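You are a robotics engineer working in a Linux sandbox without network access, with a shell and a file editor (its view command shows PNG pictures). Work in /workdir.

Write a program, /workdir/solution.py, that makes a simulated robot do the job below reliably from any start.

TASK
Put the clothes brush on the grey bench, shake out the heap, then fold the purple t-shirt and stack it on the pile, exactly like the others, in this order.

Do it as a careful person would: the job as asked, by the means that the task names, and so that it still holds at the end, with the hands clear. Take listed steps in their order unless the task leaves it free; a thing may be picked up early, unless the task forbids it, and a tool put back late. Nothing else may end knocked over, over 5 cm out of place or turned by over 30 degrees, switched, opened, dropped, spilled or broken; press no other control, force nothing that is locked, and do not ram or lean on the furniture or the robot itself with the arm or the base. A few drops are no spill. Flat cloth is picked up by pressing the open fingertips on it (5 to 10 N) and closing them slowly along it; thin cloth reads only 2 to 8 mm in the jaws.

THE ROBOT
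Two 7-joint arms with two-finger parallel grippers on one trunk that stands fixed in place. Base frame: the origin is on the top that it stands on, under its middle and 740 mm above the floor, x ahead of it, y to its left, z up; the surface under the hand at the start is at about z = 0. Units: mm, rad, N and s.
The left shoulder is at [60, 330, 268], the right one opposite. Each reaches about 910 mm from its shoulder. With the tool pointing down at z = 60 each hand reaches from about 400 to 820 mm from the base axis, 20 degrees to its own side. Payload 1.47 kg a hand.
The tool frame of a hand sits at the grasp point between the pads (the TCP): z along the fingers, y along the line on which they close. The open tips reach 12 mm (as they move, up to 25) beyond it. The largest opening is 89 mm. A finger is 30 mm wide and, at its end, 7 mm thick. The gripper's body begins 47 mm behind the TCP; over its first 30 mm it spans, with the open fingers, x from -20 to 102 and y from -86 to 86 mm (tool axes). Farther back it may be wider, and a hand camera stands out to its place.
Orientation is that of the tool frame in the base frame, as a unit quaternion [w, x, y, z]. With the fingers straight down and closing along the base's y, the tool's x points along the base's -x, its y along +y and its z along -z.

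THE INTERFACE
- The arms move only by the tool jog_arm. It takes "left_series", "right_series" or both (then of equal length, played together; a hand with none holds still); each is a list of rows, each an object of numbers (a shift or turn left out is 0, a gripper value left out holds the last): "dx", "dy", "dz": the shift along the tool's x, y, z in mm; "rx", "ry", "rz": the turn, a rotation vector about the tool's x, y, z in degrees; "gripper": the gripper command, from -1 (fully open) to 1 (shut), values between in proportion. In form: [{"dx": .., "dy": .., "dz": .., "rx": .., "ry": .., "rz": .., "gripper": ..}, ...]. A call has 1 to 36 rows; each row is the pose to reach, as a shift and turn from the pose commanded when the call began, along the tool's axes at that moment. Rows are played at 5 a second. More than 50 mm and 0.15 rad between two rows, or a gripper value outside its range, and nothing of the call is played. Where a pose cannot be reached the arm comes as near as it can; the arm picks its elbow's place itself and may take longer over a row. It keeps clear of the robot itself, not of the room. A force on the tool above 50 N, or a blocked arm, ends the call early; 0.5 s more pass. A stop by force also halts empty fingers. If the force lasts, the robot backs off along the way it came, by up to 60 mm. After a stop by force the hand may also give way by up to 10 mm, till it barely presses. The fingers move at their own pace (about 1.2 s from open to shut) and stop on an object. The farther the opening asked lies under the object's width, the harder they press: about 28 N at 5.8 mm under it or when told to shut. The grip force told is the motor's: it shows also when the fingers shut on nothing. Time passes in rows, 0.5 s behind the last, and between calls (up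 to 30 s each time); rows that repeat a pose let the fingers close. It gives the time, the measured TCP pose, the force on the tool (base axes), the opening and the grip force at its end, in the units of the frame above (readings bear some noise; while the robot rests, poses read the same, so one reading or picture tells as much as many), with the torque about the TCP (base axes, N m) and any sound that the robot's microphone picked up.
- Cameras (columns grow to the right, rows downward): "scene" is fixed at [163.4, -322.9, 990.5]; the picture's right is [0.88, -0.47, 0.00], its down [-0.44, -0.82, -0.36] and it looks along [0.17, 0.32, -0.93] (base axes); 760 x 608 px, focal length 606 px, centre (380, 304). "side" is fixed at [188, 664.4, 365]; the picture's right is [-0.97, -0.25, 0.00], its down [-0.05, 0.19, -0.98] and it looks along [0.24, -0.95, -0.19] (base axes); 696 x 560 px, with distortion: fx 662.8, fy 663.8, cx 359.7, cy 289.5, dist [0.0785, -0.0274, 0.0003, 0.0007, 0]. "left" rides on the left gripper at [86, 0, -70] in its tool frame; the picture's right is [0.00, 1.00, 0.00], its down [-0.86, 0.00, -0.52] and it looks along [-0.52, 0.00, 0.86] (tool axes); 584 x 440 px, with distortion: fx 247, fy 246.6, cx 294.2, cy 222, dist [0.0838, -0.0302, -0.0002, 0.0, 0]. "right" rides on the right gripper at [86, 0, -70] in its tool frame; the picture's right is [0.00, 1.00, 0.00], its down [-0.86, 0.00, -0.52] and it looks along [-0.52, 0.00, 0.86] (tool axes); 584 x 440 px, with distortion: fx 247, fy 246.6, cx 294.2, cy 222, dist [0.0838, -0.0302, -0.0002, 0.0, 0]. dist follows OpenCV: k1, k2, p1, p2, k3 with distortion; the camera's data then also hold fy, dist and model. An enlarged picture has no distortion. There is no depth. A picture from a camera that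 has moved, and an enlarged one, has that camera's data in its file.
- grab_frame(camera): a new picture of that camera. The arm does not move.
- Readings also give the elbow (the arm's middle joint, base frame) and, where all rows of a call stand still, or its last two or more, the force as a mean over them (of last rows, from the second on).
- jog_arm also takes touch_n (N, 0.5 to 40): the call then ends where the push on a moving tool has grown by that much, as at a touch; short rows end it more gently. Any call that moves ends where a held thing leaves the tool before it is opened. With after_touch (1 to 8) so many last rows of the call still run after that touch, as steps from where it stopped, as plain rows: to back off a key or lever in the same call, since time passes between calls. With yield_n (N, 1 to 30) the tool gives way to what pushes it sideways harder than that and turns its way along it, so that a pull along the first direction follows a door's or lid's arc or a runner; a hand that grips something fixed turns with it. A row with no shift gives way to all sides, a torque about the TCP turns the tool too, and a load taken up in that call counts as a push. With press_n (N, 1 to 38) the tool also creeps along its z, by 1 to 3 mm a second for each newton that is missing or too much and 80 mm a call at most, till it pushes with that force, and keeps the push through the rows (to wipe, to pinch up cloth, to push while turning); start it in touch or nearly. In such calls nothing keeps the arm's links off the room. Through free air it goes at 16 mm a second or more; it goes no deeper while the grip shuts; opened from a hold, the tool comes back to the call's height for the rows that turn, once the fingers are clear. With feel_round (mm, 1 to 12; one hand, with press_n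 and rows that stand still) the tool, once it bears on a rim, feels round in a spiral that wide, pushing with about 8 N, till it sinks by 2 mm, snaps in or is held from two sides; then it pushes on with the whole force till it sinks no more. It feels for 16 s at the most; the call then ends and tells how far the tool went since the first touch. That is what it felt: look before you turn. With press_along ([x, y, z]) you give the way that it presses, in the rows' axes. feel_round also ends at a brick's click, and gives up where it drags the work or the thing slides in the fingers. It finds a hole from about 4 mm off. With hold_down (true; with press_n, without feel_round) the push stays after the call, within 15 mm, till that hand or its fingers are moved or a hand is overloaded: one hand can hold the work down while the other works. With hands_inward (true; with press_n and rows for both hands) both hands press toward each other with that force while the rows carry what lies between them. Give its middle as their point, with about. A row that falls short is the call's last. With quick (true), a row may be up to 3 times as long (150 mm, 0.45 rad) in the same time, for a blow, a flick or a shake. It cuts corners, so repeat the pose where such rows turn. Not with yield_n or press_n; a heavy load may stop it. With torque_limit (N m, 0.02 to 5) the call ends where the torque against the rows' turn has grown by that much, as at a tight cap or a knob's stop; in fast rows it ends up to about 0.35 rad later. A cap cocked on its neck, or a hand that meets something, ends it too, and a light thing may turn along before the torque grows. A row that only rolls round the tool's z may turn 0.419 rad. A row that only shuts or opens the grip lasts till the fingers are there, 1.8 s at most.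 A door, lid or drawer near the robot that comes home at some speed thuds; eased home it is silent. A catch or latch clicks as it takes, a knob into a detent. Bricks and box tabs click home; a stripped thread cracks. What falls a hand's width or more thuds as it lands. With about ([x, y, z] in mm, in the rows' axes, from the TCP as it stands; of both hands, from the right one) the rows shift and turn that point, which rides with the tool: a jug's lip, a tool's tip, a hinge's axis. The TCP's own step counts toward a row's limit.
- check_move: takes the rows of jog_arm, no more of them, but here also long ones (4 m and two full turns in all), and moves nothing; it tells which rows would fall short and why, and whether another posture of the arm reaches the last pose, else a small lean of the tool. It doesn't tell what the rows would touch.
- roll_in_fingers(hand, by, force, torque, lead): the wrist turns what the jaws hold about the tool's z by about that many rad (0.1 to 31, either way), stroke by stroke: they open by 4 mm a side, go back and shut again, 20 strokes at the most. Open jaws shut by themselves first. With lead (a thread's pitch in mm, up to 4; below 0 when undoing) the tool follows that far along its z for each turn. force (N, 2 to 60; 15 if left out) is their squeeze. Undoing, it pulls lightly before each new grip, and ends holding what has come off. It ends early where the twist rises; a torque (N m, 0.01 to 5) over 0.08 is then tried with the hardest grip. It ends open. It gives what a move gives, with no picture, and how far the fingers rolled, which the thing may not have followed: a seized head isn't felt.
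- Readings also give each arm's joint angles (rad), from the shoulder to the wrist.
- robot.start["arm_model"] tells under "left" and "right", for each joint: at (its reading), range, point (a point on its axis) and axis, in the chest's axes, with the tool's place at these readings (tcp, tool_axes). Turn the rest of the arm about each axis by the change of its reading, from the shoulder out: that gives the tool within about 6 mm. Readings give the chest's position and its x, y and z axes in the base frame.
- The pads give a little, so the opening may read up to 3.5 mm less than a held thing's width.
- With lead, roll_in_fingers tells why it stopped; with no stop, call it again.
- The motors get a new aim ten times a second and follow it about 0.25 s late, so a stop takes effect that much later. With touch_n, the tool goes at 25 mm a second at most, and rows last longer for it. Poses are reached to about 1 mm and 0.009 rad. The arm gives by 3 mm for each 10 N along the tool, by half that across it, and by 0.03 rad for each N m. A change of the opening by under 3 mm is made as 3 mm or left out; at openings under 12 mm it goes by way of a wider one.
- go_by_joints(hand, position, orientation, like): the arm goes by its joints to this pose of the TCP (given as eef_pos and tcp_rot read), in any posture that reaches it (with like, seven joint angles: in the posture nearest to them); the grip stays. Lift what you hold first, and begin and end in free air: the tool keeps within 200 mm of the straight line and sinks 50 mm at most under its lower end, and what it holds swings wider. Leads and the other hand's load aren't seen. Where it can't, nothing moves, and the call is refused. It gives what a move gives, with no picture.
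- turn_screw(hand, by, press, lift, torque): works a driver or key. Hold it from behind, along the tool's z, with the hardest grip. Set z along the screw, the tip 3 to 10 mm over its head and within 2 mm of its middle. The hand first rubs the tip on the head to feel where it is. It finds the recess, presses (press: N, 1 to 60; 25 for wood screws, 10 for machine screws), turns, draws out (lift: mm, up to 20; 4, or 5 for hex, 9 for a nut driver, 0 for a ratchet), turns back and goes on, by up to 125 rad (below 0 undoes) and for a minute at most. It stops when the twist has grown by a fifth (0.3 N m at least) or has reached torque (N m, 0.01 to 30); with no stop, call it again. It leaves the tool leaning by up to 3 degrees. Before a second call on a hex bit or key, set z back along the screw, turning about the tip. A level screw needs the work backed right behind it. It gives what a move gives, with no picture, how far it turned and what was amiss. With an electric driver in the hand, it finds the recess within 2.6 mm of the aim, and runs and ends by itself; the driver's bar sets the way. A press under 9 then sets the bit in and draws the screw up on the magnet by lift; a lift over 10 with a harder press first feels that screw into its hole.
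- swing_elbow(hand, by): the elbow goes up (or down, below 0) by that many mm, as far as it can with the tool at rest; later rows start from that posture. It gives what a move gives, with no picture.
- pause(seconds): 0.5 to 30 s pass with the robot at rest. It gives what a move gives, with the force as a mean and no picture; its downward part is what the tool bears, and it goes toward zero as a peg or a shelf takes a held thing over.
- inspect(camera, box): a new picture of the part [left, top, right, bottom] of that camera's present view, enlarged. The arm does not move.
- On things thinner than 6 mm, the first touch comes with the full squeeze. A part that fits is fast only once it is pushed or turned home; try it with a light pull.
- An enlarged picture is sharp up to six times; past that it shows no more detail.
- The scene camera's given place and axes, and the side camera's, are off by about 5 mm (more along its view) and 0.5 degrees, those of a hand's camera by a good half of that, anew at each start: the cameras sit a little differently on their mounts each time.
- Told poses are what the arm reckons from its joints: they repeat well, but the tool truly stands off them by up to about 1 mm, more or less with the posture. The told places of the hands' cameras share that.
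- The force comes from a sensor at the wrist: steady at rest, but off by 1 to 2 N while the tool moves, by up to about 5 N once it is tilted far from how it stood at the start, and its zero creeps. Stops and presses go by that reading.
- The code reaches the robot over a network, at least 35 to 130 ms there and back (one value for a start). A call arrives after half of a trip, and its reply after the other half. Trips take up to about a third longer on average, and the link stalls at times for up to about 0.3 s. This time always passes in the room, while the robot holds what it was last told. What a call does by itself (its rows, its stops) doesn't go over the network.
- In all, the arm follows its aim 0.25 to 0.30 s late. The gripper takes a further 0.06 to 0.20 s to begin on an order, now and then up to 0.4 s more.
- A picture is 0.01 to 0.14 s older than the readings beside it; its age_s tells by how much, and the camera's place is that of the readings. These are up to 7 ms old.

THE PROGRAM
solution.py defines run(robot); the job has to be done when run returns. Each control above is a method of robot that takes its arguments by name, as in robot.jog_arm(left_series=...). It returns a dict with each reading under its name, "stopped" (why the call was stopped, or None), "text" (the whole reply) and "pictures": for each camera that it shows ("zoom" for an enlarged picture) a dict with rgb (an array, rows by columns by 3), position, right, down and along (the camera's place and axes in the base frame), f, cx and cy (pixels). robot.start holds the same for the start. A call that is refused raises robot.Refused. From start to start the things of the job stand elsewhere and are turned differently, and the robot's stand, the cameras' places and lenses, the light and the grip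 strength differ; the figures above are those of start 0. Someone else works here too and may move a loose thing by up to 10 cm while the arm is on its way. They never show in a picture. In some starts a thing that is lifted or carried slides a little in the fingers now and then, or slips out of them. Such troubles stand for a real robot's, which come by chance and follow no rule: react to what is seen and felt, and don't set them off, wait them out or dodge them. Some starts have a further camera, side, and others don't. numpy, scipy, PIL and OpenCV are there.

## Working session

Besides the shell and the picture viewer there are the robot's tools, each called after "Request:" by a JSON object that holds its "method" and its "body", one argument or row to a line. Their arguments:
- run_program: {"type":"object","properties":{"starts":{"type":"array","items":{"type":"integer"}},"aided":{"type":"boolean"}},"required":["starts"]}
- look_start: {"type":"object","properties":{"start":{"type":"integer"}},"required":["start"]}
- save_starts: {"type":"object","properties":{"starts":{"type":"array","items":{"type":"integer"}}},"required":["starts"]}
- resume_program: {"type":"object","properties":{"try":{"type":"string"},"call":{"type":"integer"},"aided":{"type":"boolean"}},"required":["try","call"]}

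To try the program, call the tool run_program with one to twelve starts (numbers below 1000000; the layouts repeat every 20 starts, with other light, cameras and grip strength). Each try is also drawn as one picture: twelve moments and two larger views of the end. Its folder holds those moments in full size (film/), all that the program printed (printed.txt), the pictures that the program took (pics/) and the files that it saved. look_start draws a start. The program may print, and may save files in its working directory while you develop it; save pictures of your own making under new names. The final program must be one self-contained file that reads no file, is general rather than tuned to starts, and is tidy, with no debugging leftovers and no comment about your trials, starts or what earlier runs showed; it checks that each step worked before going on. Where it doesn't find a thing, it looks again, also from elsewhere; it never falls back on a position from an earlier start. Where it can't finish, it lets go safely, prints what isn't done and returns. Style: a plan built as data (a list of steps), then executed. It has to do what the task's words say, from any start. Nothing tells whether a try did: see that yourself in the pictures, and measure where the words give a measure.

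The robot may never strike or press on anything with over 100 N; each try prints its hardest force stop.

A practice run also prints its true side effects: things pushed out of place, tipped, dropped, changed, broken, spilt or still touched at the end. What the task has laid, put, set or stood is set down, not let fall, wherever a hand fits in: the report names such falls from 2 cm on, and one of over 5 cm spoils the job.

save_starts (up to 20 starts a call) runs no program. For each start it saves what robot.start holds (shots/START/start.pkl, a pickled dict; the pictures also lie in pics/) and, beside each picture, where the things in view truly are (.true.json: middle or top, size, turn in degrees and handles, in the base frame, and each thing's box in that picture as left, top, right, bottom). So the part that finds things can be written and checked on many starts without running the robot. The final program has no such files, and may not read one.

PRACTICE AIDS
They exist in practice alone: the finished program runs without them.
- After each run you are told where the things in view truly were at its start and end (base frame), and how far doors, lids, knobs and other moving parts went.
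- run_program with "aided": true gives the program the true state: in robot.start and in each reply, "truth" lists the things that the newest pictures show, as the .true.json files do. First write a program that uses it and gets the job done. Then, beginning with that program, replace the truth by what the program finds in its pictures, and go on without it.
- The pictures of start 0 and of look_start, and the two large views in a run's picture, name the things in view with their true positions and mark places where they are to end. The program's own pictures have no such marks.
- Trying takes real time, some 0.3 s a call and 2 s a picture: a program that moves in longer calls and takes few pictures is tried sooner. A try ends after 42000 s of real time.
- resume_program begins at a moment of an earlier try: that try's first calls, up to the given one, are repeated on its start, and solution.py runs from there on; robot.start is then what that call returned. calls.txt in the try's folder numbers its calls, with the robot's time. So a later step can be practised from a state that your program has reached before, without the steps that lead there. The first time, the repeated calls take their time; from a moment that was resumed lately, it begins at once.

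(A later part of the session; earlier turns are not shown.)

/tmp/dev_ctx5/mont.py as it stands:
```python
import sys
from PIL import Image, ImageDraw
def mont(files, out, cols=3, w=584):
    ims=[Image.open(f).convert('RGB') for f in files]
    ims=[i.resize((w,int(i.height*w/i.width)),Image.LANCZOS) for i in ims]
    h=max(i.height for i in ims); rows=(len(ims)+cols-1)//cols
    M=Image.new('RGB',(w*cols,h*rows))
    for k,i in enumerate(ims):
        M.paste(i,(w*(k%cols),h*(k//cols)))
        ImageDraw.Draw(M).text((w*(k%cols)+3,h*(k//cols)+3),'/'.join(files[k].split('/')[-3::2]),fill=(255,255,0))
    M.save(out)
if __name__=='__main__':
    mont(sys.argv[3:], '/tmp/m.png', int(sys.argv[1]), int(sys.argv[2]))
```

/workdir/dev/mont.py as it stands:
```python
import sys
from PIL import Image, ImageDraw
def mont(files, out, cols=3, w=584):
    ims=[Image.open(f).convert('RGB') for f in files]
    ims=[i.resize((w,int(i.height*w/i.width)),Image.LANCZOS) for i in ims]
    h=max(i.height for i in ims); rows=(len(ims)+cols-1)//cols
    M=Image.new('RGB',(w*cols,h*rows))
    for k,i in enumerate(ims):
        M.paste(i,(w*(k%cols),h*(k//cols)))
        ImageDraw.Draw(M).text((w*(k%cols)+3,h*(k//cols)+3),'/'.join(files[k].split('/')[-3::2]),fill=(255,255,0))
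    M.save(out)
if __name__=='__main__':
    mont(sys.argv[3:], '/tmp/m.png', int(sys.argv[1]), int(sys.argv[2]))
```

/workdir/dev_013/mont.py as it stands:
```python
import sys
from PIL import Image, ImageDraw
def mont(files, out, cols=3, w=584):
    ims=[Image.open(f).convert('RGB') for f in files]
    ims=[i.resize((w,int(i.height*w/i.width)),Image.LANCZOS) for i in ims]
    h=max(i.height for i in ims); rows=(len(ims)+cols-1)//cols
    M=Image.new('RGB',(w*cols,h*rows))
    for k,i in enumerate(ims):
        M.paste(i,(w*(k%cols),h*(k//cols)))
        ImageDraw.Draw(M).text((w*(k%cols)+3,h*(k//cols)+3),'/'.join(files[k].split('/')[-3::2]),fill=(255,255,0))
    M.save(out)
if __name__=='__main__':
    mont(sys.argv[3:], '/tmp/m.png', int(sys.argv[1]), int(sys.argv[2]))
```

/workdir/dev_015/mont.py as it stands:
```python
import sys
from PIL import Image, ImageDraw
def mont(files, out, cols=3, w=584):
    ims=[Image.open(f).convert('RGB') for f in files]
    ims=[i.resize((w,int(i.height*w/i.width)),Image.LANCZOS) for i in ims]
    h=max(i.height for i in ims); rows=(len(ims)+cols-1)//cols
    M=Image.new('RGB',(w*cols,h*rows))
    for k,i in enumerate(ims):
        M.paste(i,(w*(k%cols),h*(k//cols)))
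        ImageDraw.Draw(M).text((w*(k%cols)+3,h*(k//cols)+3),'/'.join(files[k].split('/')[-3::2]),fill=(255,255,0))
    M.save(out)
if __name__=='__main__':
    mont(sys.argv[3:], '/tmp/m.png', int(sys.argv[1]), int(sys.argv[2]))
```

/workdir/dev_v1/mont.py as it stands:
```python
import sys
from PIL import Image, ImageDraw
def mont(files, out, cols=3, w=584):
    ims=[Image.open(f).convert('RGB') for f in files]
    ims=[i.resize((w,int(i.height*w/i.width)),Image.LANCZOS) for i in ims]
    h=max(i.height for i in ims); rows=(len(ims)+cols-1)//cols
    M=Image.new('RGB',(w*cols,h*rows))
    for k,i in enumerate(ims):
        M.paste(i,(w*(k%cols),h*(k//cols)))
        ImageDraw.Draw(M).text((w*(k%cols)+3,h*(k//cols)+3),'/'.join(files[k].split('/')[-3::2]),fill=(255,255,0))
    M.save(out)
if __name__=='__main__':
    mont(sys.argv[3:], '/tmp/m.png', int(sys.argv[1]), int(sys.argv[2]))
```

```bash
cd /workdir && for s in 60 61 63 66 68 70 71 74 78 79; do echo "== $s"; grep -n -A400 '===== check the folded shirt' runs/017_start$s/log.txt | grep -E 'check_shape|touch_down|edges_on_pile \[|TRUE \{|within_sides \{' | head -8 | cut -c1-330; done; cat dev/e11.py | head -20
```

```text
== 60
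238- 388.1 TRUE {centre: [407.0, 75.0], corners: [[276.0, 257.0], [265.0, -86.0], [547.0, -81.0], [538.0, 264.0]], top_z: 49.0, own_corners: [[456.0, 200.0], [342.0, 192.0], [455.0, 155.0], [412.0, 101.0]], lies_open: 0.3, neck: [433.0, 268.0]}
239- 388.1 > check_shape (Shirt, Box([400.4, 89.2], (377.1, 286.1), 90.9), (372.0, 284.0), (25, 24), 15) 
248- 395.5 < within_sides {left: -115.4, right: 121.6}
260- 411.2 > touch_down (236.7, 304.1) 
261- 411.2 < touch_down -200.0
268- 425.8 TRUE {centre: [-208.0, 13.0], corners: [[-228.0, -124.0], [-187.0, -130.0], [-187.0, 149.0], [-237.0, 129.0]], top_z: 428.0, own_corners: [[-185.0, 72.0], [-185.0, -54.0], [-209.0, 60.0], [-183.0, 27.0]], lies_open: 0.1, neck: [-243.0, 36.0]}
272- 430.5 TRUE {centre: [-20.0, 8.0], corners: [[-170.0, -131.0], [71.0, -138.0], [77.0, 135.0], [-156.0, 153.0]], top_z: 118.0, own_corners: [[71.0, 63.0], [75.0, -55.0], [45.0, 51.0], [17.0, 20.0]], lies_open: 0.2, neck: [25.0, 35.0]}
283- 443.5 TRUE {centre: [-14.0, 9.0], corners: [[-170.0, -131.0], [111.0, -140.0], [136.0, 118.0], [-157.0, 152.0]], top_z: 101.0, own_corners: [[126.0, 59.0], [112.0, -54.0], [47.0, 52.0], [17.0, 20.0]], lies_open: 0.2, neck: [62.0, 40.0]}
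== 61
570- 974.3 TRUE {centre: [395.0, 59.0], corners: [[269.0, 257.0], [251.0, -94.0], [532.0, -103.0], [517.0, 252.0]], top_z: 48.0, own_corners: [[452.0, 168.0], [336.0, 163.0], [442.0, 123.0], [499.0, 154.0]], lies_open: 0.3, neck: [383.0, 262.0]}
571- 974.3 > check_shape (Shirt, Box([385.0, 85.3], (386.8, 286.3), 90.7), (372.0, 284.0), (25, 24), 15) 
580- 981.0 < within_sides {left: -117.8, right: 113.5}
590- 996.0 > touch_down (229.1, 293.8) 
591- 996.0 < touch_down -200.0
600-1014.5 TRUE {centre: [-209.0, 3.0], corners: [[-251.0, -137.0], [-192.0, -131.0], [-198.0, 133.0], [-231.0, 135.0]], top_z: 417.0, own_corners: [[-180.0, 73.0], [-175.0, -56.0], [-206.0, 48.0], [-203.0, 104.0]], lies_open: 0.1, neck: [-244.0, -4.0]}
604-1018.9 TRUE {centre: [-36.0, 1.0], corners: [[-178.0, -149.0], [60.0, -137.0], [74.0, 116.0], [-190.0, 138.0]], top_z: 107.0, own_corners: [[76.0, 67.0], [75.0, -54.0], [0.0, 39.0], [60.0, 104.0]], lies_open: 0.2, neck: [-3.0, -5.0]}
615-1034.8 TRUE {centre: [-30.0, 0.0], corners: [[-176.0, -149.0], [100.0, -141.0], [103.0, 119.0], [-189.0, 137.0]], top_z: 107.0, own_corners: [[93.0, 58.0], [89.0, -50.0], [1.0, 38.0], [74.0, 102.0]], lies_open: 0.2, neck: [36.0, -11.0]}
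== 63
523- 865.8 TRUE {centre: [386.0, 68.0], corners: [[252.0, 243.0], [244.0, -87.0], [522.0, -72.0], [498.0, 259.0]], top_z: 44.0, own_corners: [[455.0, 189.0], [310.0, 185.0], [440.0, 135.0], [409.0, 152.0]], lies_open: 0.3, neck: [392.0, 263.0]}
524- 865.8 > check_shape (Shirt, Box([382.5, 89.8], (372.4, 289.1), 92.7), (372.0, 284.0), (25, 24), 15) 
533- 874.6 < within_sides {left: -109.0, right: 105.3}
543- 888.1 > touch_down (212.5, 289.4) 
544- 888.1 < touch_down -166.0
549- 899.6 TRUE {centre: [-174.0, -2.0], corners: [[-182.0, 130.0], [-190.0, -150.0], [-167.0, -149.0], [-139.0, 123.0]], top_z: 421.0, own_corners: [[-162.0, 80.0], [-136.0, -67.0], [-197.0, 54.0], [-161.0, 33.0]], lies_open: 0.1, neck: [-211.0, 16.0]}
553- 904.0 TRUE {centre: [-36.0, -5.0], corners: [[-171.0, 127.0], [-174.0, -154.0], [62.0, -136.0], [66.0, 122.0]], top_z: 106.0, own_corners: [[50.0, 68.0], [76.0, -68.0], [7.0, 51.0], [41.0, 26.0]], lies_open: 0.2, neck: [14.0, 17.0]}
564- 918.5 TRUE {centre: [-32.0, -4.0], corners: [[-172.0, 127.0], [-175.0, -154.0], [115.0, -121.0], [107.0, 114.0]], top_z: 120.0, own_corners: [[95.0, 64.0], [99.0, -58.0], [6.0, 51.0], [41.0, 26.0]], lies_open: 0.2, neck: [54.0, 13.0]}
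== 66
347- 596.2 TRUE {centre: [347.0, 61.0], corners: [[235.0, 256.0], [214.0, -100.0], [483.0, -91.0], [430.0, 279.0]], top_z: 51.0, own_corners: [[416.0, 166.0], [250.0, 157.0], [420.0, 134.0], [342.0, 118.0]], lies_open: 0.3, neck: [364.0, 264.0]}
348- 596.2 > check_shape (Shirt, Box([335.1, 81.3], (378.3, 280.7), 92.3), (372.0, 284.0), (25, 24), 15) 
357- 605.2 < within_sides {left: -112.4, right: 114.2}
367- 619.6 > touch_down (227.1, 285.3) 
368- 619.6 < touch_down -162.0
374- 633.8 TRUE {centre: [-171.0, 17.0], corners: [[-233.0, 107.0], [-208.0, -110.0], [-151.0, -131.0], [-141.0, 143.0]], top_z: 420.0, own_corners: [[-148.0, 93.0], [-145.0, -82.0], [-188.0, 83.0], [-149.0, 18.0]], lies_open: 0.1, neck: [-209.0, 35.0]}
378- 638.5 TRUE {centre: [-38.0, 11.0], corners: [[-165.0, 151.0], [-192.0, -119.0], [53.0, -136.0], [58.0, 125.0]], top_z: 105.0, own_corners: [[49.0, 83.0], [58.0, -83.0], [18.0, 81.0], [18.0, 12.0]], lies_open: 0.2, neck: [-14.0, 35.0]}
389- 651.9 TRUE {centre: [-33.0, 13.0], corners: [[-165.0, 151.0], [-193.0, -118.0], [82.0, -140.0], [98.0, 128.0]], top_z: 109.0, own_corners: [[101.0, 82.0], [88.0, -81.0], [18.0, 83.0], [18.0, 12.0]], lies_open: 0.2, neck: [11.0, 47.0]}
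== 68
247- 401.1 TRUE {centre: [389.0, 83.0], corners: [[244.0, 260.0], [253.0, -85.0], [536.0, -63.0], [503.0, 280.0]], top_z: 49.0, own_corners: [[452.0, 202.0], [317.0, 202.0], [435.0, 158.0], [384.0, 150.0]], lies_open: 0.3, neck: [389.0, 279.0]}
248- 401.1 > check_shape (Shirt, Box([386.0, 108.6], (363.7, 286.9), 92.7), (372.0, 284.0), (25, 24), 15) 
257- 409.5 < within_sides {left: -113.1, right: 114.1}
267- 423.5 > touch_down (225.5, 280.7) 
268- 423.5 < touch_down -200.0
273- 435.6 TRUE {centre: [-206.0, -2.0], corners: [[-236.0, 124.0], [-239.0, -148.0], [-178.0, -146.0], [-165.0, 128.0]], top_z: 405.0, own_corners: [[-187.0, 64.0], [-179.0, -64.0], [-214.0, 46.0], [-186.0, -2.0]], lies_open: 0.1, neck: [-247.0, 6.0]}
277- 439.7 TRUE {centre: [-45.0, -4.0], corners: [[-199.0, 128.0], [-185.0, -159.0], [52.0, -148.0], [53.0, 134.0]], top_z: 106.0, own_corners: [[54.0, 63.0], [53.0, -63.0], [15.0, 44.0], [21.0, -2.0]], lies_open: 0.2, neck: [-7.0, 11.0]}
287- 452.2 TRUE {centre: [-40.0, -5.0], corners: [[-199.0, 128.0], [-186.0, -159.0], [105.0, -146.0], [84.0, 126.0]], top_z: 110.0, own_corners: [[82.0, 63.0], [95.0, -58.0], [16.0, 44.0], [22.0, -3.0]], lies_open: 0.2, neck: [24.0, -2.0]}
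== 70
409- 682.0 TRUE {centre: [368.0, 73.0], corners: [[231.0, 247.0], [215.0, -84.0], [502.0, -81.0], [481.0, 247.0]], top_z: 50.0, own_corners: [[464.0, 189.0], [251.0, 172.0], [399.0, 144.0], [465.0, 127.0]], lies_open: 0.3, neck: [371.0, 268.0]}
410- 682.0 > check_shape (Shirt, Box([364.1, 91.2], (373.2, 314.5), 92.0), (372.0, 284.0), (25, 24), 15) 
412- 682.0 > check_shape (Shirt, Box([364.1, 91.2], (373.2, 314.5), 92.0), (372.0, 284.0), (90, 90), 90) 
420- 688.9 < within_sides {left: -127.5, right: 139.1}
430- 701.4 > touch_down (265.0, 284.2) 
431- 701.4 < touch_down -200.0
438- 715.7 TRUE {centre: [-206.0, 8.0], corners: [[-249.0, -142.0], [-186.0, -133.0], [-165.0, 138.0], [-227.0, 137.0]], top_z: 423.0, own_corners: [[-186.0, 122.0], [-181.0, -101.0], [-194.0, 35.0], [-211.0, 103.0]], lies_open: 0.1, neck: [-244.0, 19.0]}
442- 720.4 TRUE {centre: [-35.0, 8.0], corners: [[-173.0, -146.0], [54.0, -136.0], [53.0, 145.0], [-174.0, 145.0]], top_z: 108.0, own_corners: [[47.0, 114.0], [56.0, -101.0], [-7.0, 33.0], [28.0, 104.0]], lies_open: 0.2, neck: [-8.0, 17.0]}
== 71
268- 449.5 TRUE {centre: [362.0, 82.0], corners: [[227.0, 261.0], [229.0, -78.0], [507.0, -61.0], [479.0, 280.0]], top_z: 79.0, own_corners: [[415.0, 189.0], [286.0, 192.0], [416.0, 156.0], [391.0, 122.0]], lies_open: 0.3, neck: [370.0, 274.0]}
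269- 449.5 > check_shape (Shirt, Box([357.5, 101.3], (375.9, 286.0), 93.6), (372.0, 284.0), (25, 24), 15) 
279- 458.8 < within_sides {left: -115.1, right: 122.6}
288- 471.0 > touch_down (236.9, 282.9) 
289- 471.0 < touch_down -200.0
296- 483.3 TRUE {centre: [-209.0, 8.0], corners: [[-241.0, 131.0], [-235.0, -136.0], [-185.0, -134.0], [-185.0, 144.0]], top_z: 406.0, own_corners: [[-180.0, 67.0], [-176.0, -62.0], [-213.0, 65.0], [-204.0, 44.0]], lies_open: 0.1, neck: [-244.0, 25.0]}
300- 487.5 TRUE {centre: [-40.0, 8.0], corners: [[-186.0, 148.0], [-185.0, -138.0], [50.0, -138.0], [52.0, 139.0]], top_z: 103.0, own_corners: [[59.0, 66.0], [60.0, -64.0], [27.0, 64.0], [11.0, 45.0]], lies_open: 0.2, neck: [-6.0, 29.0]}
310- 497.3 TRUE {centre: [-34.0, 8.0], corners: [[-186.0, 148.0], [-185.0, -139.0], [96.0, -130.0], [106.0, 124.0]], top_z: 102.0, own_corners: [[84.0, 61.0], [98.0, -60.0], [29.0, 65.0], [11.0, 45.0]], lies_open: 0.2, neck: [21.0, 28.0]}
== 74
239- 399.4 TRUE {centre: [387.0, 79.0], corners: [[259.0, 261.0], [243.0, -79.0], [520.0, -73.0], [513.0, 269.0]], top_z: 46.0, own_corners: [[414.0, 194.0], [318.0, 167.0], [435.0, 155.0], [401.0, 125.0]], lies_open: 0.3, neck: [405.0, 274.0]}
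240- 399.4 > check_shape (Shirt, Box([384.1, 101.8], (373.7, 277.7), 89.8), (372.0, 284.0), (25, 24), 15) 
249- 405.5 < within_sides {left: -115.4, right: 116.3}
260- 421.4 > touch_down (231.4, 300.7) 
261- 421.4 < touch_down -200.0
267- 438.9 TRUE {centre: [-207.0, 33.0], corners: [[-259.0, 160.0], [-208.0, -129.0], [-188.0, -126.0], [-148.0, 138.0]], top_z: 424.0, own_corners: [[-161.0, 106.0], [-209.0, 131.0], [-215.0, -2.0], [-186.0, 41.0]], lies_open: 0.1, neck: [-236.0, 31.0]}
271- 443.4 TRUE {centre: [-50.0, 32.0], corners: [[-185.0, 154.0], [-176.0, -80.0], [69.0, -129.0], [75.0, 136.0]], top_z: 114.0, own_corners: [[84.0, 73.0], [-185.0, 154.0], [-22.0, 10.0], [8.0, 28.0]], lies_open: 0.2, neck: [33.0, 24.0]}
282- 459.0 TRUE {centre: [-47.0, 31.0], corners: [[-186.0, 154.0], [-177.0, -80.0], [124.0, -116.0], [132.0, 120.0]], top_z: 112.0, own_corners: [[84.0, 72.0], [-186.0, 154.0], [-22.0, 10.0], [8.0, 27.0]], lies_open: 0.2, neck: [72.0, 27.0]}
== 78
245- 402.2 TRUE {centre: [382.0, 68.0], corners: [[240.0, 251.0], [231.0, -100.0], [527.0, -79.0], [484.0, 266.0]], top_z: 43.0, own_corners: [[446.0, 182.0], [290.0, 154.0], [434.0, 154.0], [490.0, 159.0]], lies_open: 0.3, neck: [378.0, 273.0]}
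246- 402.2 > check_shape (Shirt, Box([370.3, 91.4], (389.6, 305.4), 91.5), (372.0, 284.0), (25, 24), 15) 
254- 409.0 < within_sides {left: -118.3, right: 126.9}
264- 422.7 > touch_down (244.9, 296.6) 
265- 422.7 < touch_down -200.0
274- 442.1 TRUE {centre: [-204.0, 12.0], corners: [[-219.0, -134.0], [-189.0, -136.0], [-189.0, 153.0], [-244.0, 127.0]], top_z: 421.0, own_corners: [[-189.0, 98.0], [-188.0, -69.0], [-203.0, 52.0], [-208.0, 115.0]], lies_open: 0.1, neck: [-253.0, 26.0]}
278- 446.5 TRUE {centre: [-35.0, 9.0], corners: [[-185.0, -145.0], [68.0, -137.0], [65.0, 145.0], [-181.0, 145.0]], top_z: 110.0, own_corners: [[63.0, 92.0], [64.0, -69.0], [-4.0, 47.0], [63.0, 116.0]], lies_open: 0.2, neck: [1.0, 17.0]}
288- 459.4 TRUE {centre: [-30.0, 10.0], corners: [[-185.0, -145.0], [97.0, -143.0], [125.0, 132.0], [-181.0, 145.0]], top_z: 112.0, own_corners: [[100.0, 75.0], [70.0, -67.0], [-4.0, 48.0], [66.0, 118.0]], lies_open: 0.2, neck: [38.0, 24.0]}
== 79
254- 418.1 TRUE {centre: [386.0, 78.0], corners: [[256.0, 254.0], [238.0, -78.0], [521.0, -81.0], [505.0, 264.0]], top_z: 58.0, own_corners: [[446.0, 192.0], [310.0, 173.0], [436.0, 159.0], [428.0, 137.0]], lies_open: 0.3, neck: [396.0, 275.0]}
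255- 418.1 > check_shape (Shirt, Box([376.0, 99.8], (375.8, 295.1), 90.5), (372.0, 284.0), (25, 24), 15) 
263- 424.5 < within_sides {left: -113.1, right: 114.2}
275- 442.5 > touch_down (227.0, 292.8) 
276- 442.5 < touch_down -200.0
281- 456.6 TRUE {centre: [-202.0, 8.0], corners: [[-250.0, -140.0], [-189.0, -130.0], [-188.0, 137.0], [-218.0, 137.0]], top_z: 416.0, own_corners: [[-184.0, 97.0], [-176.0, -65.0], [-193.0, 63.0], [-181.0, 70.0]], lies_open: 0.1, neck: [-242.0, 18.0]}
285- 460.9 TRUE {centre: [-33.0, 7.0], corners: [[-169.0, -148.0], [73.0, -128.0], [54.0, 140.0], [-180.0, 140.0]], top_z: 111.0, own_corners: [[65.0, 96.0], [75.0, -63.0], [33.0, 58.0], [31.0, 63.0]], lies_open: 0.2, neck: [25.0, 13.0]}
298- 478.8 TRUE {centre: [-24.0, 4.0], corners: [[-170.0, -146.0], [113.0, -119.0], [124.0, 116.0], [-170.0, 143.0]], top_z: 111.0, own_corners: [[107.0, 65.0], [83.0, -63.0], [40.0, 52.0], [37.0, 57.0]], lies_open: 0.2, neck: [50.0, 7.0]}

def _op(job, op, E):
    near, far, right, left = E; pile = job.pile; mid = (right + left) / 2; u, v = direction(pile.angle), direction(pile.angle + 90); log('OP', op)
    h = TUNE.get('h', 20)
    if op == 'centre': job.brush_over(pile.at(-70, mid), pile.at(200, mid), h)
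    if op == 'sides':
        for side in (1, -1): job.brush_over(pile.at(-30, mid + 92 * side), pile.at(190, mid + 92 * side), h)
    if op == 'press_c': job.stroke(pile.at(far - 130, mid), 50 * u, 3)
    if op == 'press_n': job.stroke(pile.at(far - 60, mid), 40 * u, 3)
    if op == 'press_s':
        for side in (1, -1): job.stroke(pile.at(far - 105, mid + 80 * side), 45 * u, 3)
    if op == 'back': job.stroke(pile.at(max(near + 60, -125), mid), -25 * u, 6)
    if op == 'push':
        side = 1 if mid > 0 else -1; edge = left if side > 0 else right; a, b = pile.at(-70, edge + 30 * side), pile.at(-70, edge - 8 * side)
        job.arms.move({'right': [dict(place=a, z=170, heading=heading_along('right', a, pile.angle), **UPRIGHT, opening=26)]})
        job.arms.move({'right': [dict(z=PILE_HEIGHT + 8), dict(place=b, speed=8), dict(place=a, speed=SLOW), dict(z=170)]}, speed=STEADY)
    if op == 'lift':
        p = pile.at(far - 115, mid); job.pinch({'right': (p, heading_along('right', p, pile.angle + 90))}, top=PILE_HEIGHT + 14, opening=36); z = PILE_HEIGHT + 22
        job.arms.move({'right': [dict(z=z + 40), dict(place=p + 45 * u), dict(z=z), {}, dict(opening=36), {}, dict(z=z + 90, speed=STEADY)]}, speed=14)
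    if op == 'drag':
```

```bash
cd /workdir && for s in 60 61 63 66 68 70 71 74 78 79; do echo -n "== $s "; grep -B1 -m1 '===== stack it' runs/017_start$s/log.txt | head -1 | grep -o '[lr] \[[^]]*\] gap [0-9.]*' | tr '\n' ' '; grep -A3 -m1 '===== stack it' runs/017_start$s/log.txt | tail -1 | grep -o 'gap [0-9.]*' | tr '\n' ' '; echo; done; grep -n -A14 'take_off_pile' runs/017_start71/log.txt | cut -c1-260; tail -12 runs/017_start71/printed.txt | cut -c1-300; ls runs/017_start71
```

```text
== 60 gap 11.1 gap 8.9 
== 61 gap 8.4 gap 10.0 
== 63 gap 8.5 gap 9.7 
== 66 gap 10.0 gap 6.4 
== 68 gap 9.9 gap 10.4 
== 70 gap 8.4 gap 8.0 
== 71 gap 9.7 gap 8.6 
== 74 gap 8.4 gap 6.8 
== 78 gap 9.2 gap 8.5 
== 79 gap 8.8 gap 9.2 
344: 530.3 > take_off_pile () 
345- 531.3   jog 2 {quick: True}  | l [270, 590, 310, 51, 0] gap 88.9 g0.0 F[-0.2, 0.0, -0.5] e[1, 260, 551] q[-0.9, -0.5, -0.0, -0.0, 0.0]
346- 533.3   jog 3 {quick: True}  | r [341, -238, 341, 13, 12] gap 88.9 g0.0 F[-0.8, 0.2, -0.2] e[-120, -319, 505] q[-0.0, -0.8, 0.2, 0.2, -0.1]
347- 535.2 UNWIND right (0.3, -0.8, 0.0, 2.4, 0.0, 1.4, 0.1)
348- 537.2   jog 3 {quick: True}  | r [313, -104, 370, 42, 12] gap 88.9 g0.1 F[-0.5, 0.2, -0.2] e[-61, -390, 533] q[0.5, -0.6, 0.1, 0.1, -0.1]
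349- 537.2 > pinch ({right: ([435.0, -10.0], 6.0)}) {top: 59.0}
350- 539.4   jog 3 {quick: True}  | r [435, -10, 191, 6, 0] gap 60.1 g0.1 F[-0.5, 0.0, -0.3] e[125, -285, 555] q[0.4, 0.1, 0.3, -0.0, 0.6]
351- 541.5   jog 3 {}  | r [435, -9, 62, 6, 0] gap 60.1 g0.1 F[-0.8, 0.1, 0.2] e[176, -262, 534] q[0.4, 0.3, 0.3, -0.1, 0.7]
352- 546.3   jog 7 {press_n: 6}  | r [437, -8, 56, 6, 0] gap 7.6 g17.3 F[0.1, 0.6, 5.1] e[180, -261, 532] q[0.4, 0.3, 0.3, -0.1, 0.7]
353- 553.4   jog 23 {quick: True}  | r [368, 299, 212, 45, 7] gap 60.5 g0.0 F[-0.7, 0.2, -0.4] e[196, -129, 440] q[0.9, 0.8, 0.4, -0.3, 0.5]
354- 553.4    TEXT ([-1.7, -1.4, -7.5]) {stopped: None, clock: 553.4, right joints allow a turn about the tool's z of: (2.8, -3.7)} clock: 553.4 / left_eef_pos: [270.6, 589.9, 332.2] / left_tcp_rot: [-0.002, 0.903, 0.429, -0.002] / left_force: [0.4, 0.0, -0.2]
355- 555.9   jog 5 {quick: True}  | l [413, 660, 340, 0, 22] gap 88.9 g0.0 F[0.5, -0.4, 0.0] e[26, 308, 563] q[-0.7, -0.3, -0.1, -0.0, -0.7] | r [402, 281, 343, 0, 22] gap 88.9 g0.0 F[-1.0, 0.4, -0.3] e[175, -184, 500] q[0.8, 0.5, 0.4, -0.2, 1.2]
356- 558.5   jog 4 {quick: True}  | l [275, 736, 340, 0, 22] gap 88.9 g0.1 F[0.4, -0.4, -0.3] e[7, 289, 558] q[-0.8, -0.4, -0.2, -0.1, -1.0] | r [271, 218, 339, 0, 22] gap 88.9 g0.1 F[-1.0, 0.2, -0.2] e[89, -272, 558] q[0.7, 0.0, 0.5, -0.0, 1.2]
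357- 561.5   jog 6 {quick: True}  | l [394, 387, 340, 0, 22] gap 88.9 g0.0 F[0.5, -0.9, 0.1] e[-97, 225, 498] q[-0.5, -0.9, 0.2, 0.3, -0.4] | r [350, 22, 340, 0, 22] gap 88.9 g0.0 F[-0.6, 0.2, -0.2] e[-9, -356, 556] q[0.6, -0.4, 0.3, 0.2, 0.8]
358- 562.7 UNWIND left (-0.2, -0.8, -0.0, 2.5, -0.0, 1.1, -0.2)
could not shake out the heap: the place to pinch is out of reach
done: shake out the heap
done: spread the shirt
done: fold the first side
done: fold the second side
done: check the folded sides
done: take the hem
done: fold the hem over
done: check the folded shirt
done: take the folded shirt
done: stack it on the pile
limit
calls.txt
d01.png
d02.png
d03.png
d04.png
d05.png
d06.png
d07.png
d08.png
d09.png
d10.png
d11.png
d12.png
d13.png
d14.png
d15.png
d16.png
d17.png
d18.png
d19.png
d20.png
d21.png
d22.png
d23.png
d24.png
d25.png
d26.png
d27.png
d28.png
d29.png
d30.png
d31.png
d32.png
d33.png
d34.png
d35.png
d36.png
d37.png
d38.png
d39.png
d40.png
d41.png
d42.png
d43.png
d44.png
d45.png
d46.png
d47.png
d48.png
d49.png
d50.png
d51.png
d52.png
d53.png
d54.png
d55.png
d56.png
d57.png
d58.png
d59.png
d60.png
d61.png
d62.png
d63.png
d64.png
film.png
log.txt
printed.txt
s01.jpg
s02.jpg
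s03.jpg
s04.jpg
s05.jpg
s06.jpg
s07.jpg
s08.jpg
s09.jpg
s10.jpg
s11.jpg
s12.jpg
s13.jpg
s14.jpg
s15.jpg
s16.jpg
s17.jpg
s18.jpg
s19.jpg
s20.jpg
s21.jpg
s22.jpg
s23.jpg
s24.jpg
s25.jpg
s26.jpg
s27.jpg
s28.jpg
s29.jpg
s30.jpg
s31.jpg
s32.jpg
s33.jpg
s34.jpg
s35.jpg
s36.jpg
s37.jpg
s38.jpg
s39.jpg
s40.jpg
s41.jpg
s42.jpg
s43.jpg
s44.jpg
s45.jpg
s46.jpg
s47.jpg
s48.jpg
s49.jpg
s50.jpg
solution.py
```

```bash
cd /workdir && grep -nE '< find|!!!!!|TRUE pink|OP |> pinch|force|=====' runs/017_start71/log.txt | sed -n 1,200p | cut -c1-200 | awk -F: '$1>260' | head -80
```

```text
261: 440.4 ===== check the folded shirt real 96 min
270: 449.5 ===== take the folded shirt real 96 min
277: 458.8 < find (Box([324.4, -92.7], (346.7, 273.7), 6.0), 44.0)
287: 471.0 ===== stack it on the pile real 100 min
297: 483.3 TRUE pink [2.8, 2.4] 0.0
301: 487.5 TRUE pink [2.8, 2.4] 0.0
303: 490.9 ===== square it up real 115 min
311: 497.3 TRUE pink [2.8, 2.4] 0.0
314: 497.3 OP centre
323: 507.1 TRUE pink [2.8, 2.4] 0.0
326: 507.1 OP sides
336: 521.8 !!!!! square it up Trouble('the folded shirt has no straight sides') 
343: 530.3 ===== shake out the heap real 121 min
349: 537.2 > pinch ({right: ([435.0, -10.0], 6.0)}) {top: 59.0}
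354: 553.4    TEXT ([-1.7, -1.4, -7.5]) {stopped: None, clock: 553.4, right joints allow a turn about the tool's z of: (2.8, -3.7)} clock: 553.4 / left_eef_pos: [270.6, 589.9, 332.2] / left_tcp_rot: [
363: 567.6 > pinch ({left: ([425.7, 362.8], 75.9)}) {top: 10.0}
387: 609.5 > pinch ({left: ([216.9, 346.4], -64.6)}) {top: 10.0}
389: 611.5 > pinch ({left: ([230.9, 386.0], -64.6)}) {top: 15.0}
390: 611.5 !!!!! shake out the heap Trouble('the place to pinch is out of reach') 
394: 615.7 ===== shake out the heap real 135 min
407: 632.3 > pinch ({left: ([481.7, 697.2], 39.6)}) {top: 10.0}
429: 678.2 > pinch ({left: ([192.8, 387.5], -55.8)}) {top: 10.0}
431: 680.1 > pinch ({left: ([200.6, 428.8], -55.8)}) {top: 15.0}
432: 680.1 !!!!! shake out the heap Trouble('the place to pinch is out of reach') 
436: 684.4 ===== shake out the heap real 143 min
449: 703.2 > pinch ({left: ([485.2, 682.0], 27.7)}) {top: 10.0}
472: 743.6 > pinch ({left: ([197.2, 388.7], -44.8)}) {top: 10.0}
474: 745.6 > pinch ({left: ([207.9, 429.3], -44.8)}) {top: 15.0}
475: 745.6 !!!!! shake out the heap Trouble('the place to pinch is out of reach') 
479: 750.6 ===== shake out the heap real 152 min
492: 772.2 > pinch ({left: ([480.4, 681.6], 28.5)}) {top: 10.0}
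518: 821.8 > pinch ({left: ([225.2, 377.9], 19.6)}) {top: 10.0}
534: 855.6 > pinch ({right: ([299.3, 263.4], 86.1)}) {top: 8}
541: 869.7    TEXT ([0.3, 1.2, -0.2], [-1.1, 2.0, -5.2]) {stopped: None, clock: 869.7, left joints allow a turn about the tool's z of: (3.0, -3.0), right joints allow a turn about the tool's z of: (3.
542: 873.9   jog 28 {touch_n: 3} stopped in row 18 (right hand): the force on the tool changed by as much as was asked; the commanded pose now lies on the row's line, as far along as the tool got | l 
549: 886.4 ===== spread the shirt real 177 min
559: 896.7 > pinch ({left: ([366.4, 558.4], -43.3), right: ([630.0, 130.0], 47.7)}) 
565: 912.6   jog 34 {touch_n: 3} stopped in row 12 (left hand): the force on the tool changed by as much as was asked; the commanded pose now lies on the row's line, as far along as the tool got | l [
584: 945.5 ===== fold the first side real 186 min
585: 945.5 > pinch ({left: ([564.2, 744.8], 90.2), right: ([565.8, 167.4], 90.2)}) 
591: 960.0    TEXT ([3.4, 1.9, -2.7], [2.6, 1.3, -5.8]) {stopped: None, clock: 960.0, left joints allow a turn about the tool's z of: (3.5, -2.4), right joints allow a turn about the tool's z of: (3.5
592: 962.2   jog 25 {touch_n: 3} stopped in row 7 (left hand): the force on the tool changed by as much as was asked; the commanded pose now lies on the row's line, as far along as the tool got | l [2
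607: 980.3 ===== fold the second side real 193 min
610: 980.3 > pinch ({left: ([617.9, 642.8], 60.0), right: ([572.5, 124.6], 90.0)}) 
615:1001.4    TEXT ([-0.7, -0.2, -5.5], [-1.3, -0.4, -6.2]) {stopped: None, clock: 1001.4, left joints allow a turn about the tool's z of: (3.1, -3.0), right joints allow a turn about the tool's z of:
616:1001.4 ===== check the folded sides real 197 min
622:1005.4 ===== take the hem real 197 min
627:1011.0 < find (Box([326.3, -90.3], (350.8, 281.6), 7.0), 44.0)
646:1035.5 ===== fold the hem over real 202 min
653:1048.2 ===== check the folded shirt real 205 min
662:1055.7 ===== take the folded shirt real 206 min
669:1064.2 < find (Box([289.8, -135.3], (350.5, 272.5), -17.5), 44.0)
679:1075.0 ===== stack it on the pile real 208 min
689:1086.7 TRUE pink [0.8, 1.6] 0.5
693:1090.8 TRUE pink [1.7, 1.9] 0.5
695:1094.8 ===== square it up real 215 min
706:1107.5 TRUE pink [1.7, 1.9] 0.5
709:1107.5 OP centre
```

```bash
cd /workdir && sed -n 616,672p runs/017_start71/log.txt | cut -c1-290; grep -n SHOT runs/017_start71/log.txt | awk -F: '$1>600' | head -20
```

```text
1001.4 ===== check the folded sides real 197 min
1003.5   jog 7 {quick: True}  | l [414, 658, 340, 0, 22] gap 88.6 g0.1 F[0.3, -0.7, 0.2] e[25, 312, 563] q[-0.6, -0.3, -0.1, -0.1, -0.7] | r [403, 281, 339, 0, 22] gap 88.9 g0.0 F[-1.4, 0.7, -0.7] e[139, -165, 503] q[1.2, 0.5, -0.2, 0.1, 1.0]
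1005.4   jog 4 {quick: True}  | l [274, 736, 339, 0, 22] gap 88.6 g0.0 F[0.2, -0.2, -0.1] e[-1, 294, 557] q[-0.7, -0.4, -0.3, -0.2, -1.0] | r [269, 217, 340, 0, 22] gap 88.9 g0.1 F[-1.2, 0.3, -0.9] e[81, -272, 559] q[1.3, 0.0, -0.1, 0.0, 1.2]
1005.4 SHOT 42 see_shirt
1005.4 TRUE {centre: [372.0, 469.0], corners: [[253.0, 765.0], [234.0, 113.0], [512.0, 105.0], [490.0, 763.0]], top_z: 41.0, own_corners: [[468.0, 113.0], [319.0, 118.0], [427.0, 653.0], [381.0, 640.0]], lies_open: 0.5, neck: [381.0, 766.0]}
1005.4 > check_shape (Shirt, Box([373.4, 437.0], (687.2, 287.1), 91.8), (675, 284.0), (40, 24), 18) 
1005.4 ===== take the hem real 197 min
1007.8   jog 5 {quick: True}  | l [270, 591, 310, 51, 0] gap 88.6 g0.1 F[0.1, -0.3, 0.1] e[-8, 265, 550] q[-0.8, -0.5, -0.1, -0.0, 0.0]
1007.8 > find (pile, right, [324.4, -92.7], (340.0, 276.0), ((44.0, function))) 
1009.6   jog 5 {quick: True}  | r [312, -103, 339, 42, 10] gap 88.9 g0.1 F[-0.8, 0.0, -0.3] e[27, -474, 526] q[1.2, -0.7, -0.3, -0.2, 0.2]
1011.0 UNWIND right (0.7, -0.6, 0.0, 2.3, 0.0, 1.3, -0.0)
1011.0 < find (Box([326.3, -90.3], (350.8, 281.6), 7.0), 44.0)
1011.0 > within_sides (Box([373.4, 437.0], (687.2, 287.1), 91.8), -258.6, 30) 
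1011.0 < within_sides {left: -112.5, right: 112.8}
1011.0 > scoop ({left: [495.5, 135.3]}, 91.8, 58.0, 7, 9) 
1013.0   jog 6 {quick: True}  | l [496, 107, 135, 2, 0] gap 57.6 g0.0 F[0.8, 0.0, -0.3] e[180, 319, 540] q[-0.2, 0.3, 0.8, -0.3, 0.8]
1014.2   jog 2 {}  | l [496, 106, 58, 2, 0] gap 57.6 g0.1 F[-0.3, 0.0, -0.1] e[216, 321, 521] q[-0.2, 0.4, 0.7, -0.5, 0.9]
1016.8   jog 10 {touch_n: 12}  | l [496, 105, 9, 2, 0] gap 57.6 g0.1 F[0.0, -0.1, 0.0] e[243, 317, 502] q[-0.1, 0.5, 0.6, -0.6, 1.0]
1018.6   jog 6 {press_n: 6}  | l [497, 103, 7, 2, 0] gap 58.3 g1.3 F[-1.0, -1.4, 5.8] e[245, 316, 501] q[-0.1, 0.5, 0.6, -0.6, 1.0]
1021.3   jog 10 {touch_n: 22}  | l [497, 134, 10, 2, 0] gap 4.3 g27.9 F[0.2, 0.7, 4.9] e[237, 318, 507] q[-0.1, 0.5, 0.6, -0.6, 0.9]
1021.3 SHOT 43 scoop
1022.8   jog 3 {}  | l [495, 133, 20, 2, 0] gap 4.0 g27.9 F[0.0, 0.1, 0.2] e[219, 372, 516] q[-0.5, 0.4, 0.8, -0.3, 0.5]
1024.1 > scoop ({right: [270.0, 138.2]}, 91.8, 58.0, 7, 9) 
1025.6   jog 3 {quick: True}  | r [271, 109, 135, 2, 0] gap 57.6 g0.0 F[-0.7, 0.1, -0.6] e[101, -268, 556] q[0.7, 0.1, 0.4, 0.0, 1.1]
1026.8   jog 2 {}  | r [271, 109, 58, 2, 0] gap 57.6 g0.1 F[-0.5, 0.1, -0.8] e[135, -238, 541] q[0.7, 0.2, 0.4, -0.1, 1.1]
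1029.4   jog 10 {touch_n: 12}  | r [271, 111, 12, 2, 0] gap 57.6 g0.0 F[-1.3, 2.8, 3.9] e[156, -214, 525] q[0.8, 0.4, 0.3, -0.2, 1.2]
1031.4   jog 6 {press_n: 6}  | r [271, 111, 6, 2, 0] gap 58.3 g0.4 F[-1.8, 0.1, 5.6] e[160, -212, 522] q[0.8, 0.4, 0.3, -0.2, 1.2]
1034.1   jog 10 {touch_n: 22}  | r [270, 133, 8, 2, 0] gap 2.5 g28.1 F[-0.8, -0.6, 2.4] e[165, -206, 518] q[0.8, 0.4, 0.4, -0.1, 1.2]
1034.1 SHOT 44 scoop
1035.5   jog 3 {}  | r [271, 133, 22, 2, 0] gap 2.5 g27.5 F[0.1, 0.0, -0.5] e[162, -165, 494] q[0.9, 0.5, 0.3, -0.3, 1.3]
1035.5 ===== fold the hem over real 202 min
1039.5   jog 13 {}  | l [496, -335, 145, 3, 4] gap 3.6 g28.1 F[-0.1, -0.4, 0.2] e[240, 124, 386] q[0.8, 1.0, 0.3, -0.0, 1.0] | r [272, -338, 147, 2, 0] gap 2.5 g27.5 F[-0.5, 0.2, -1.2] e[-100, -432, 498] q[0.5, -0.9, -0.1, -0.5, 0.6]
1042.7   jog 9 {}  | l [489, 15, 144, 2, 0] gap 3.6 g27.8 F[-0.1, -0.2, 0.1] e[170, 264, 537] q[0.5, 0.3, 0.2, -0.1, 0.7] | r [264, 12, 146, 2, 0] gap 2.5 g27.9 F[-0.7, -0.5, -0.8] e[57, -321, 566] q[0.9, -0.2, 0.2, 0.0, 1.0]
1042.7 > see_collar (91.1) 
1042.7 < see_collar [379.5, 324.0]
1042.7 SHOT 45 see_collar
1048.2   jog 17 {}  | l [493, 217, 131, 3, 0] gap 29.5 g0.1 F[-0.1, -0.2, 0.2] e[118, 315, 560] q[0.2, 0.0, 0.1, 0.0, 0.3] | r [269, 213, 131, 2, 0] gap 29.5 g0.0 F[-0.5, -0.2, -0.5] e[137, -176, 510] q[1.1, 0.4, 0.2, -0.1, 1.2]
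1048.2 ===== check the folded shirt real 205 min
1050.1   jog 6 {quick: True}  | r [369, -230, 274, -12, 0] gap 88.9 g0.1 F[-0.4, -0.9, -0.7] e[-18, -409, 544] q[0.7, -0.6, -0.3, -0.1, 0.7]
1051.3 UNWIND right (0.3, -0.5, 0.0, 2.3, 0.0, 1.3, 0.5)
1052.5   jog 3 {quick: True}  | r [300, -399, 310, -16, 0] gap 88.9 g0.1 F[-1.0, -0.3, -1.0] e[-119, -364, 504] q[0.1, -0.8, -0.3, -0.2, 0.2]
1053.8 UNWIND right (-0.3, -0.8, -0.0, 2.4, 0.0, 1.5, -0.0)
1055.7   jog 6 {quick: True}  | l [379, 214, 370, -20, 22] gap 88.6 g0.0 F[0.1, -1.0, 0.4] e[-107, 380, 509] q[0.3, -0.8, 0.0, 0.0, -0.0]
1055.7 SHOT 46 see_packet
1055.7 TRUE {centre: [390.0, 95.0], corners: [[273.0, 284.0], [242.0, -63.0], [527.0, -60.0], [507.0, 290.0]], top_z: 77.0, own_corners: [[440.0, 215.0], [310.0, 205.0], [449.0, 174.0], [405.0, 165.0]], lies_open: 0.3, neck: [399.0, 288.0]}
1055.7 > check_shape (Shirt, Box([383.1, 115.2], (375.4, 291.2), 90.0), (372.0, 284.0), (25, 24), 15) 
1055.7 ===== take the folded shirt real 206 min
1058.3   jog 7 {quick: True}  | l [270, 590, 311, 51, 0] gap 88.6 g0.0 F[-0.2, -0.3, -0.1] e[-56, 317, 542] q[-0.3, -0.6, -0.4, -0.2, 0.2]
1060.6 UNWIND left (-0.9, -0.5, 0.0, 2.2, -0.0, 1.4, -0.0)
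1060.6 > find (pile, right, [326.3, -90.3], (340.0, 276.0), ((44.0, function))) 
1061.8   jog 3 {quick: True}  | r [341, -239, 325, 13, 11] gap 88.9 g0.1 F[-1.0, 0.0, -0.5] e[-121, -319, 504] q[-0.0, -0.8, 0.2, 0.2, -0.1]
1063.0 UNWIND right (0.3, -0.8, 0.0, 2.4, -0.0, 1.3, 0.1)
1064.2   jog 3 {quick: True}  | r [312, -101, 340, 42, 10] gap 88.9 g0.0 F[-0.6, 0.3, -0.9] e[-55, -389, 536] q[0.5, -0.6, 0.1, 0.1, -0.1]
1064.2 < find (Box([289.8, -135.3], (350.5, 272.5), -17.5), 44.0)
1064.2 > within_sides (Box([383.1, 115.2], (375.4, 291.2), 90.0), 30.7, 18.0) 
1064.2 < within_sides {left: -118.0, right: 120.1}
1064.2 > scoop ({left: [501.1, 165.9], right: [263.0, 165.9]}, 270.0, 86, 9.0, 22) 
602: 980.3 SHOT 41 see_shirt
619:1005.4 SHOT 42 see_shirt
636:1021.3 SHOT 43 scoop
644:1034.1 SHOT 44 scoop
651:1042.7 SHOT 45 see_collar
659:1055.7 SHOT 46 see_packet
678:1075.0 SHOT 47 scoop
687:1086.7 SHOT 48 hang
691:1090.8 SHOT 49 laid
704:1107.5 SHOT 50 see_packet
```

```bash
cd /workdir && python dev/mont.py 2 900 runs/017_start71/s44.jpg runs/017_start71/s45.jpg runs/017_start71/s46.jpg runs/017_start71/s47.jpg
```

```text
(no output)
```

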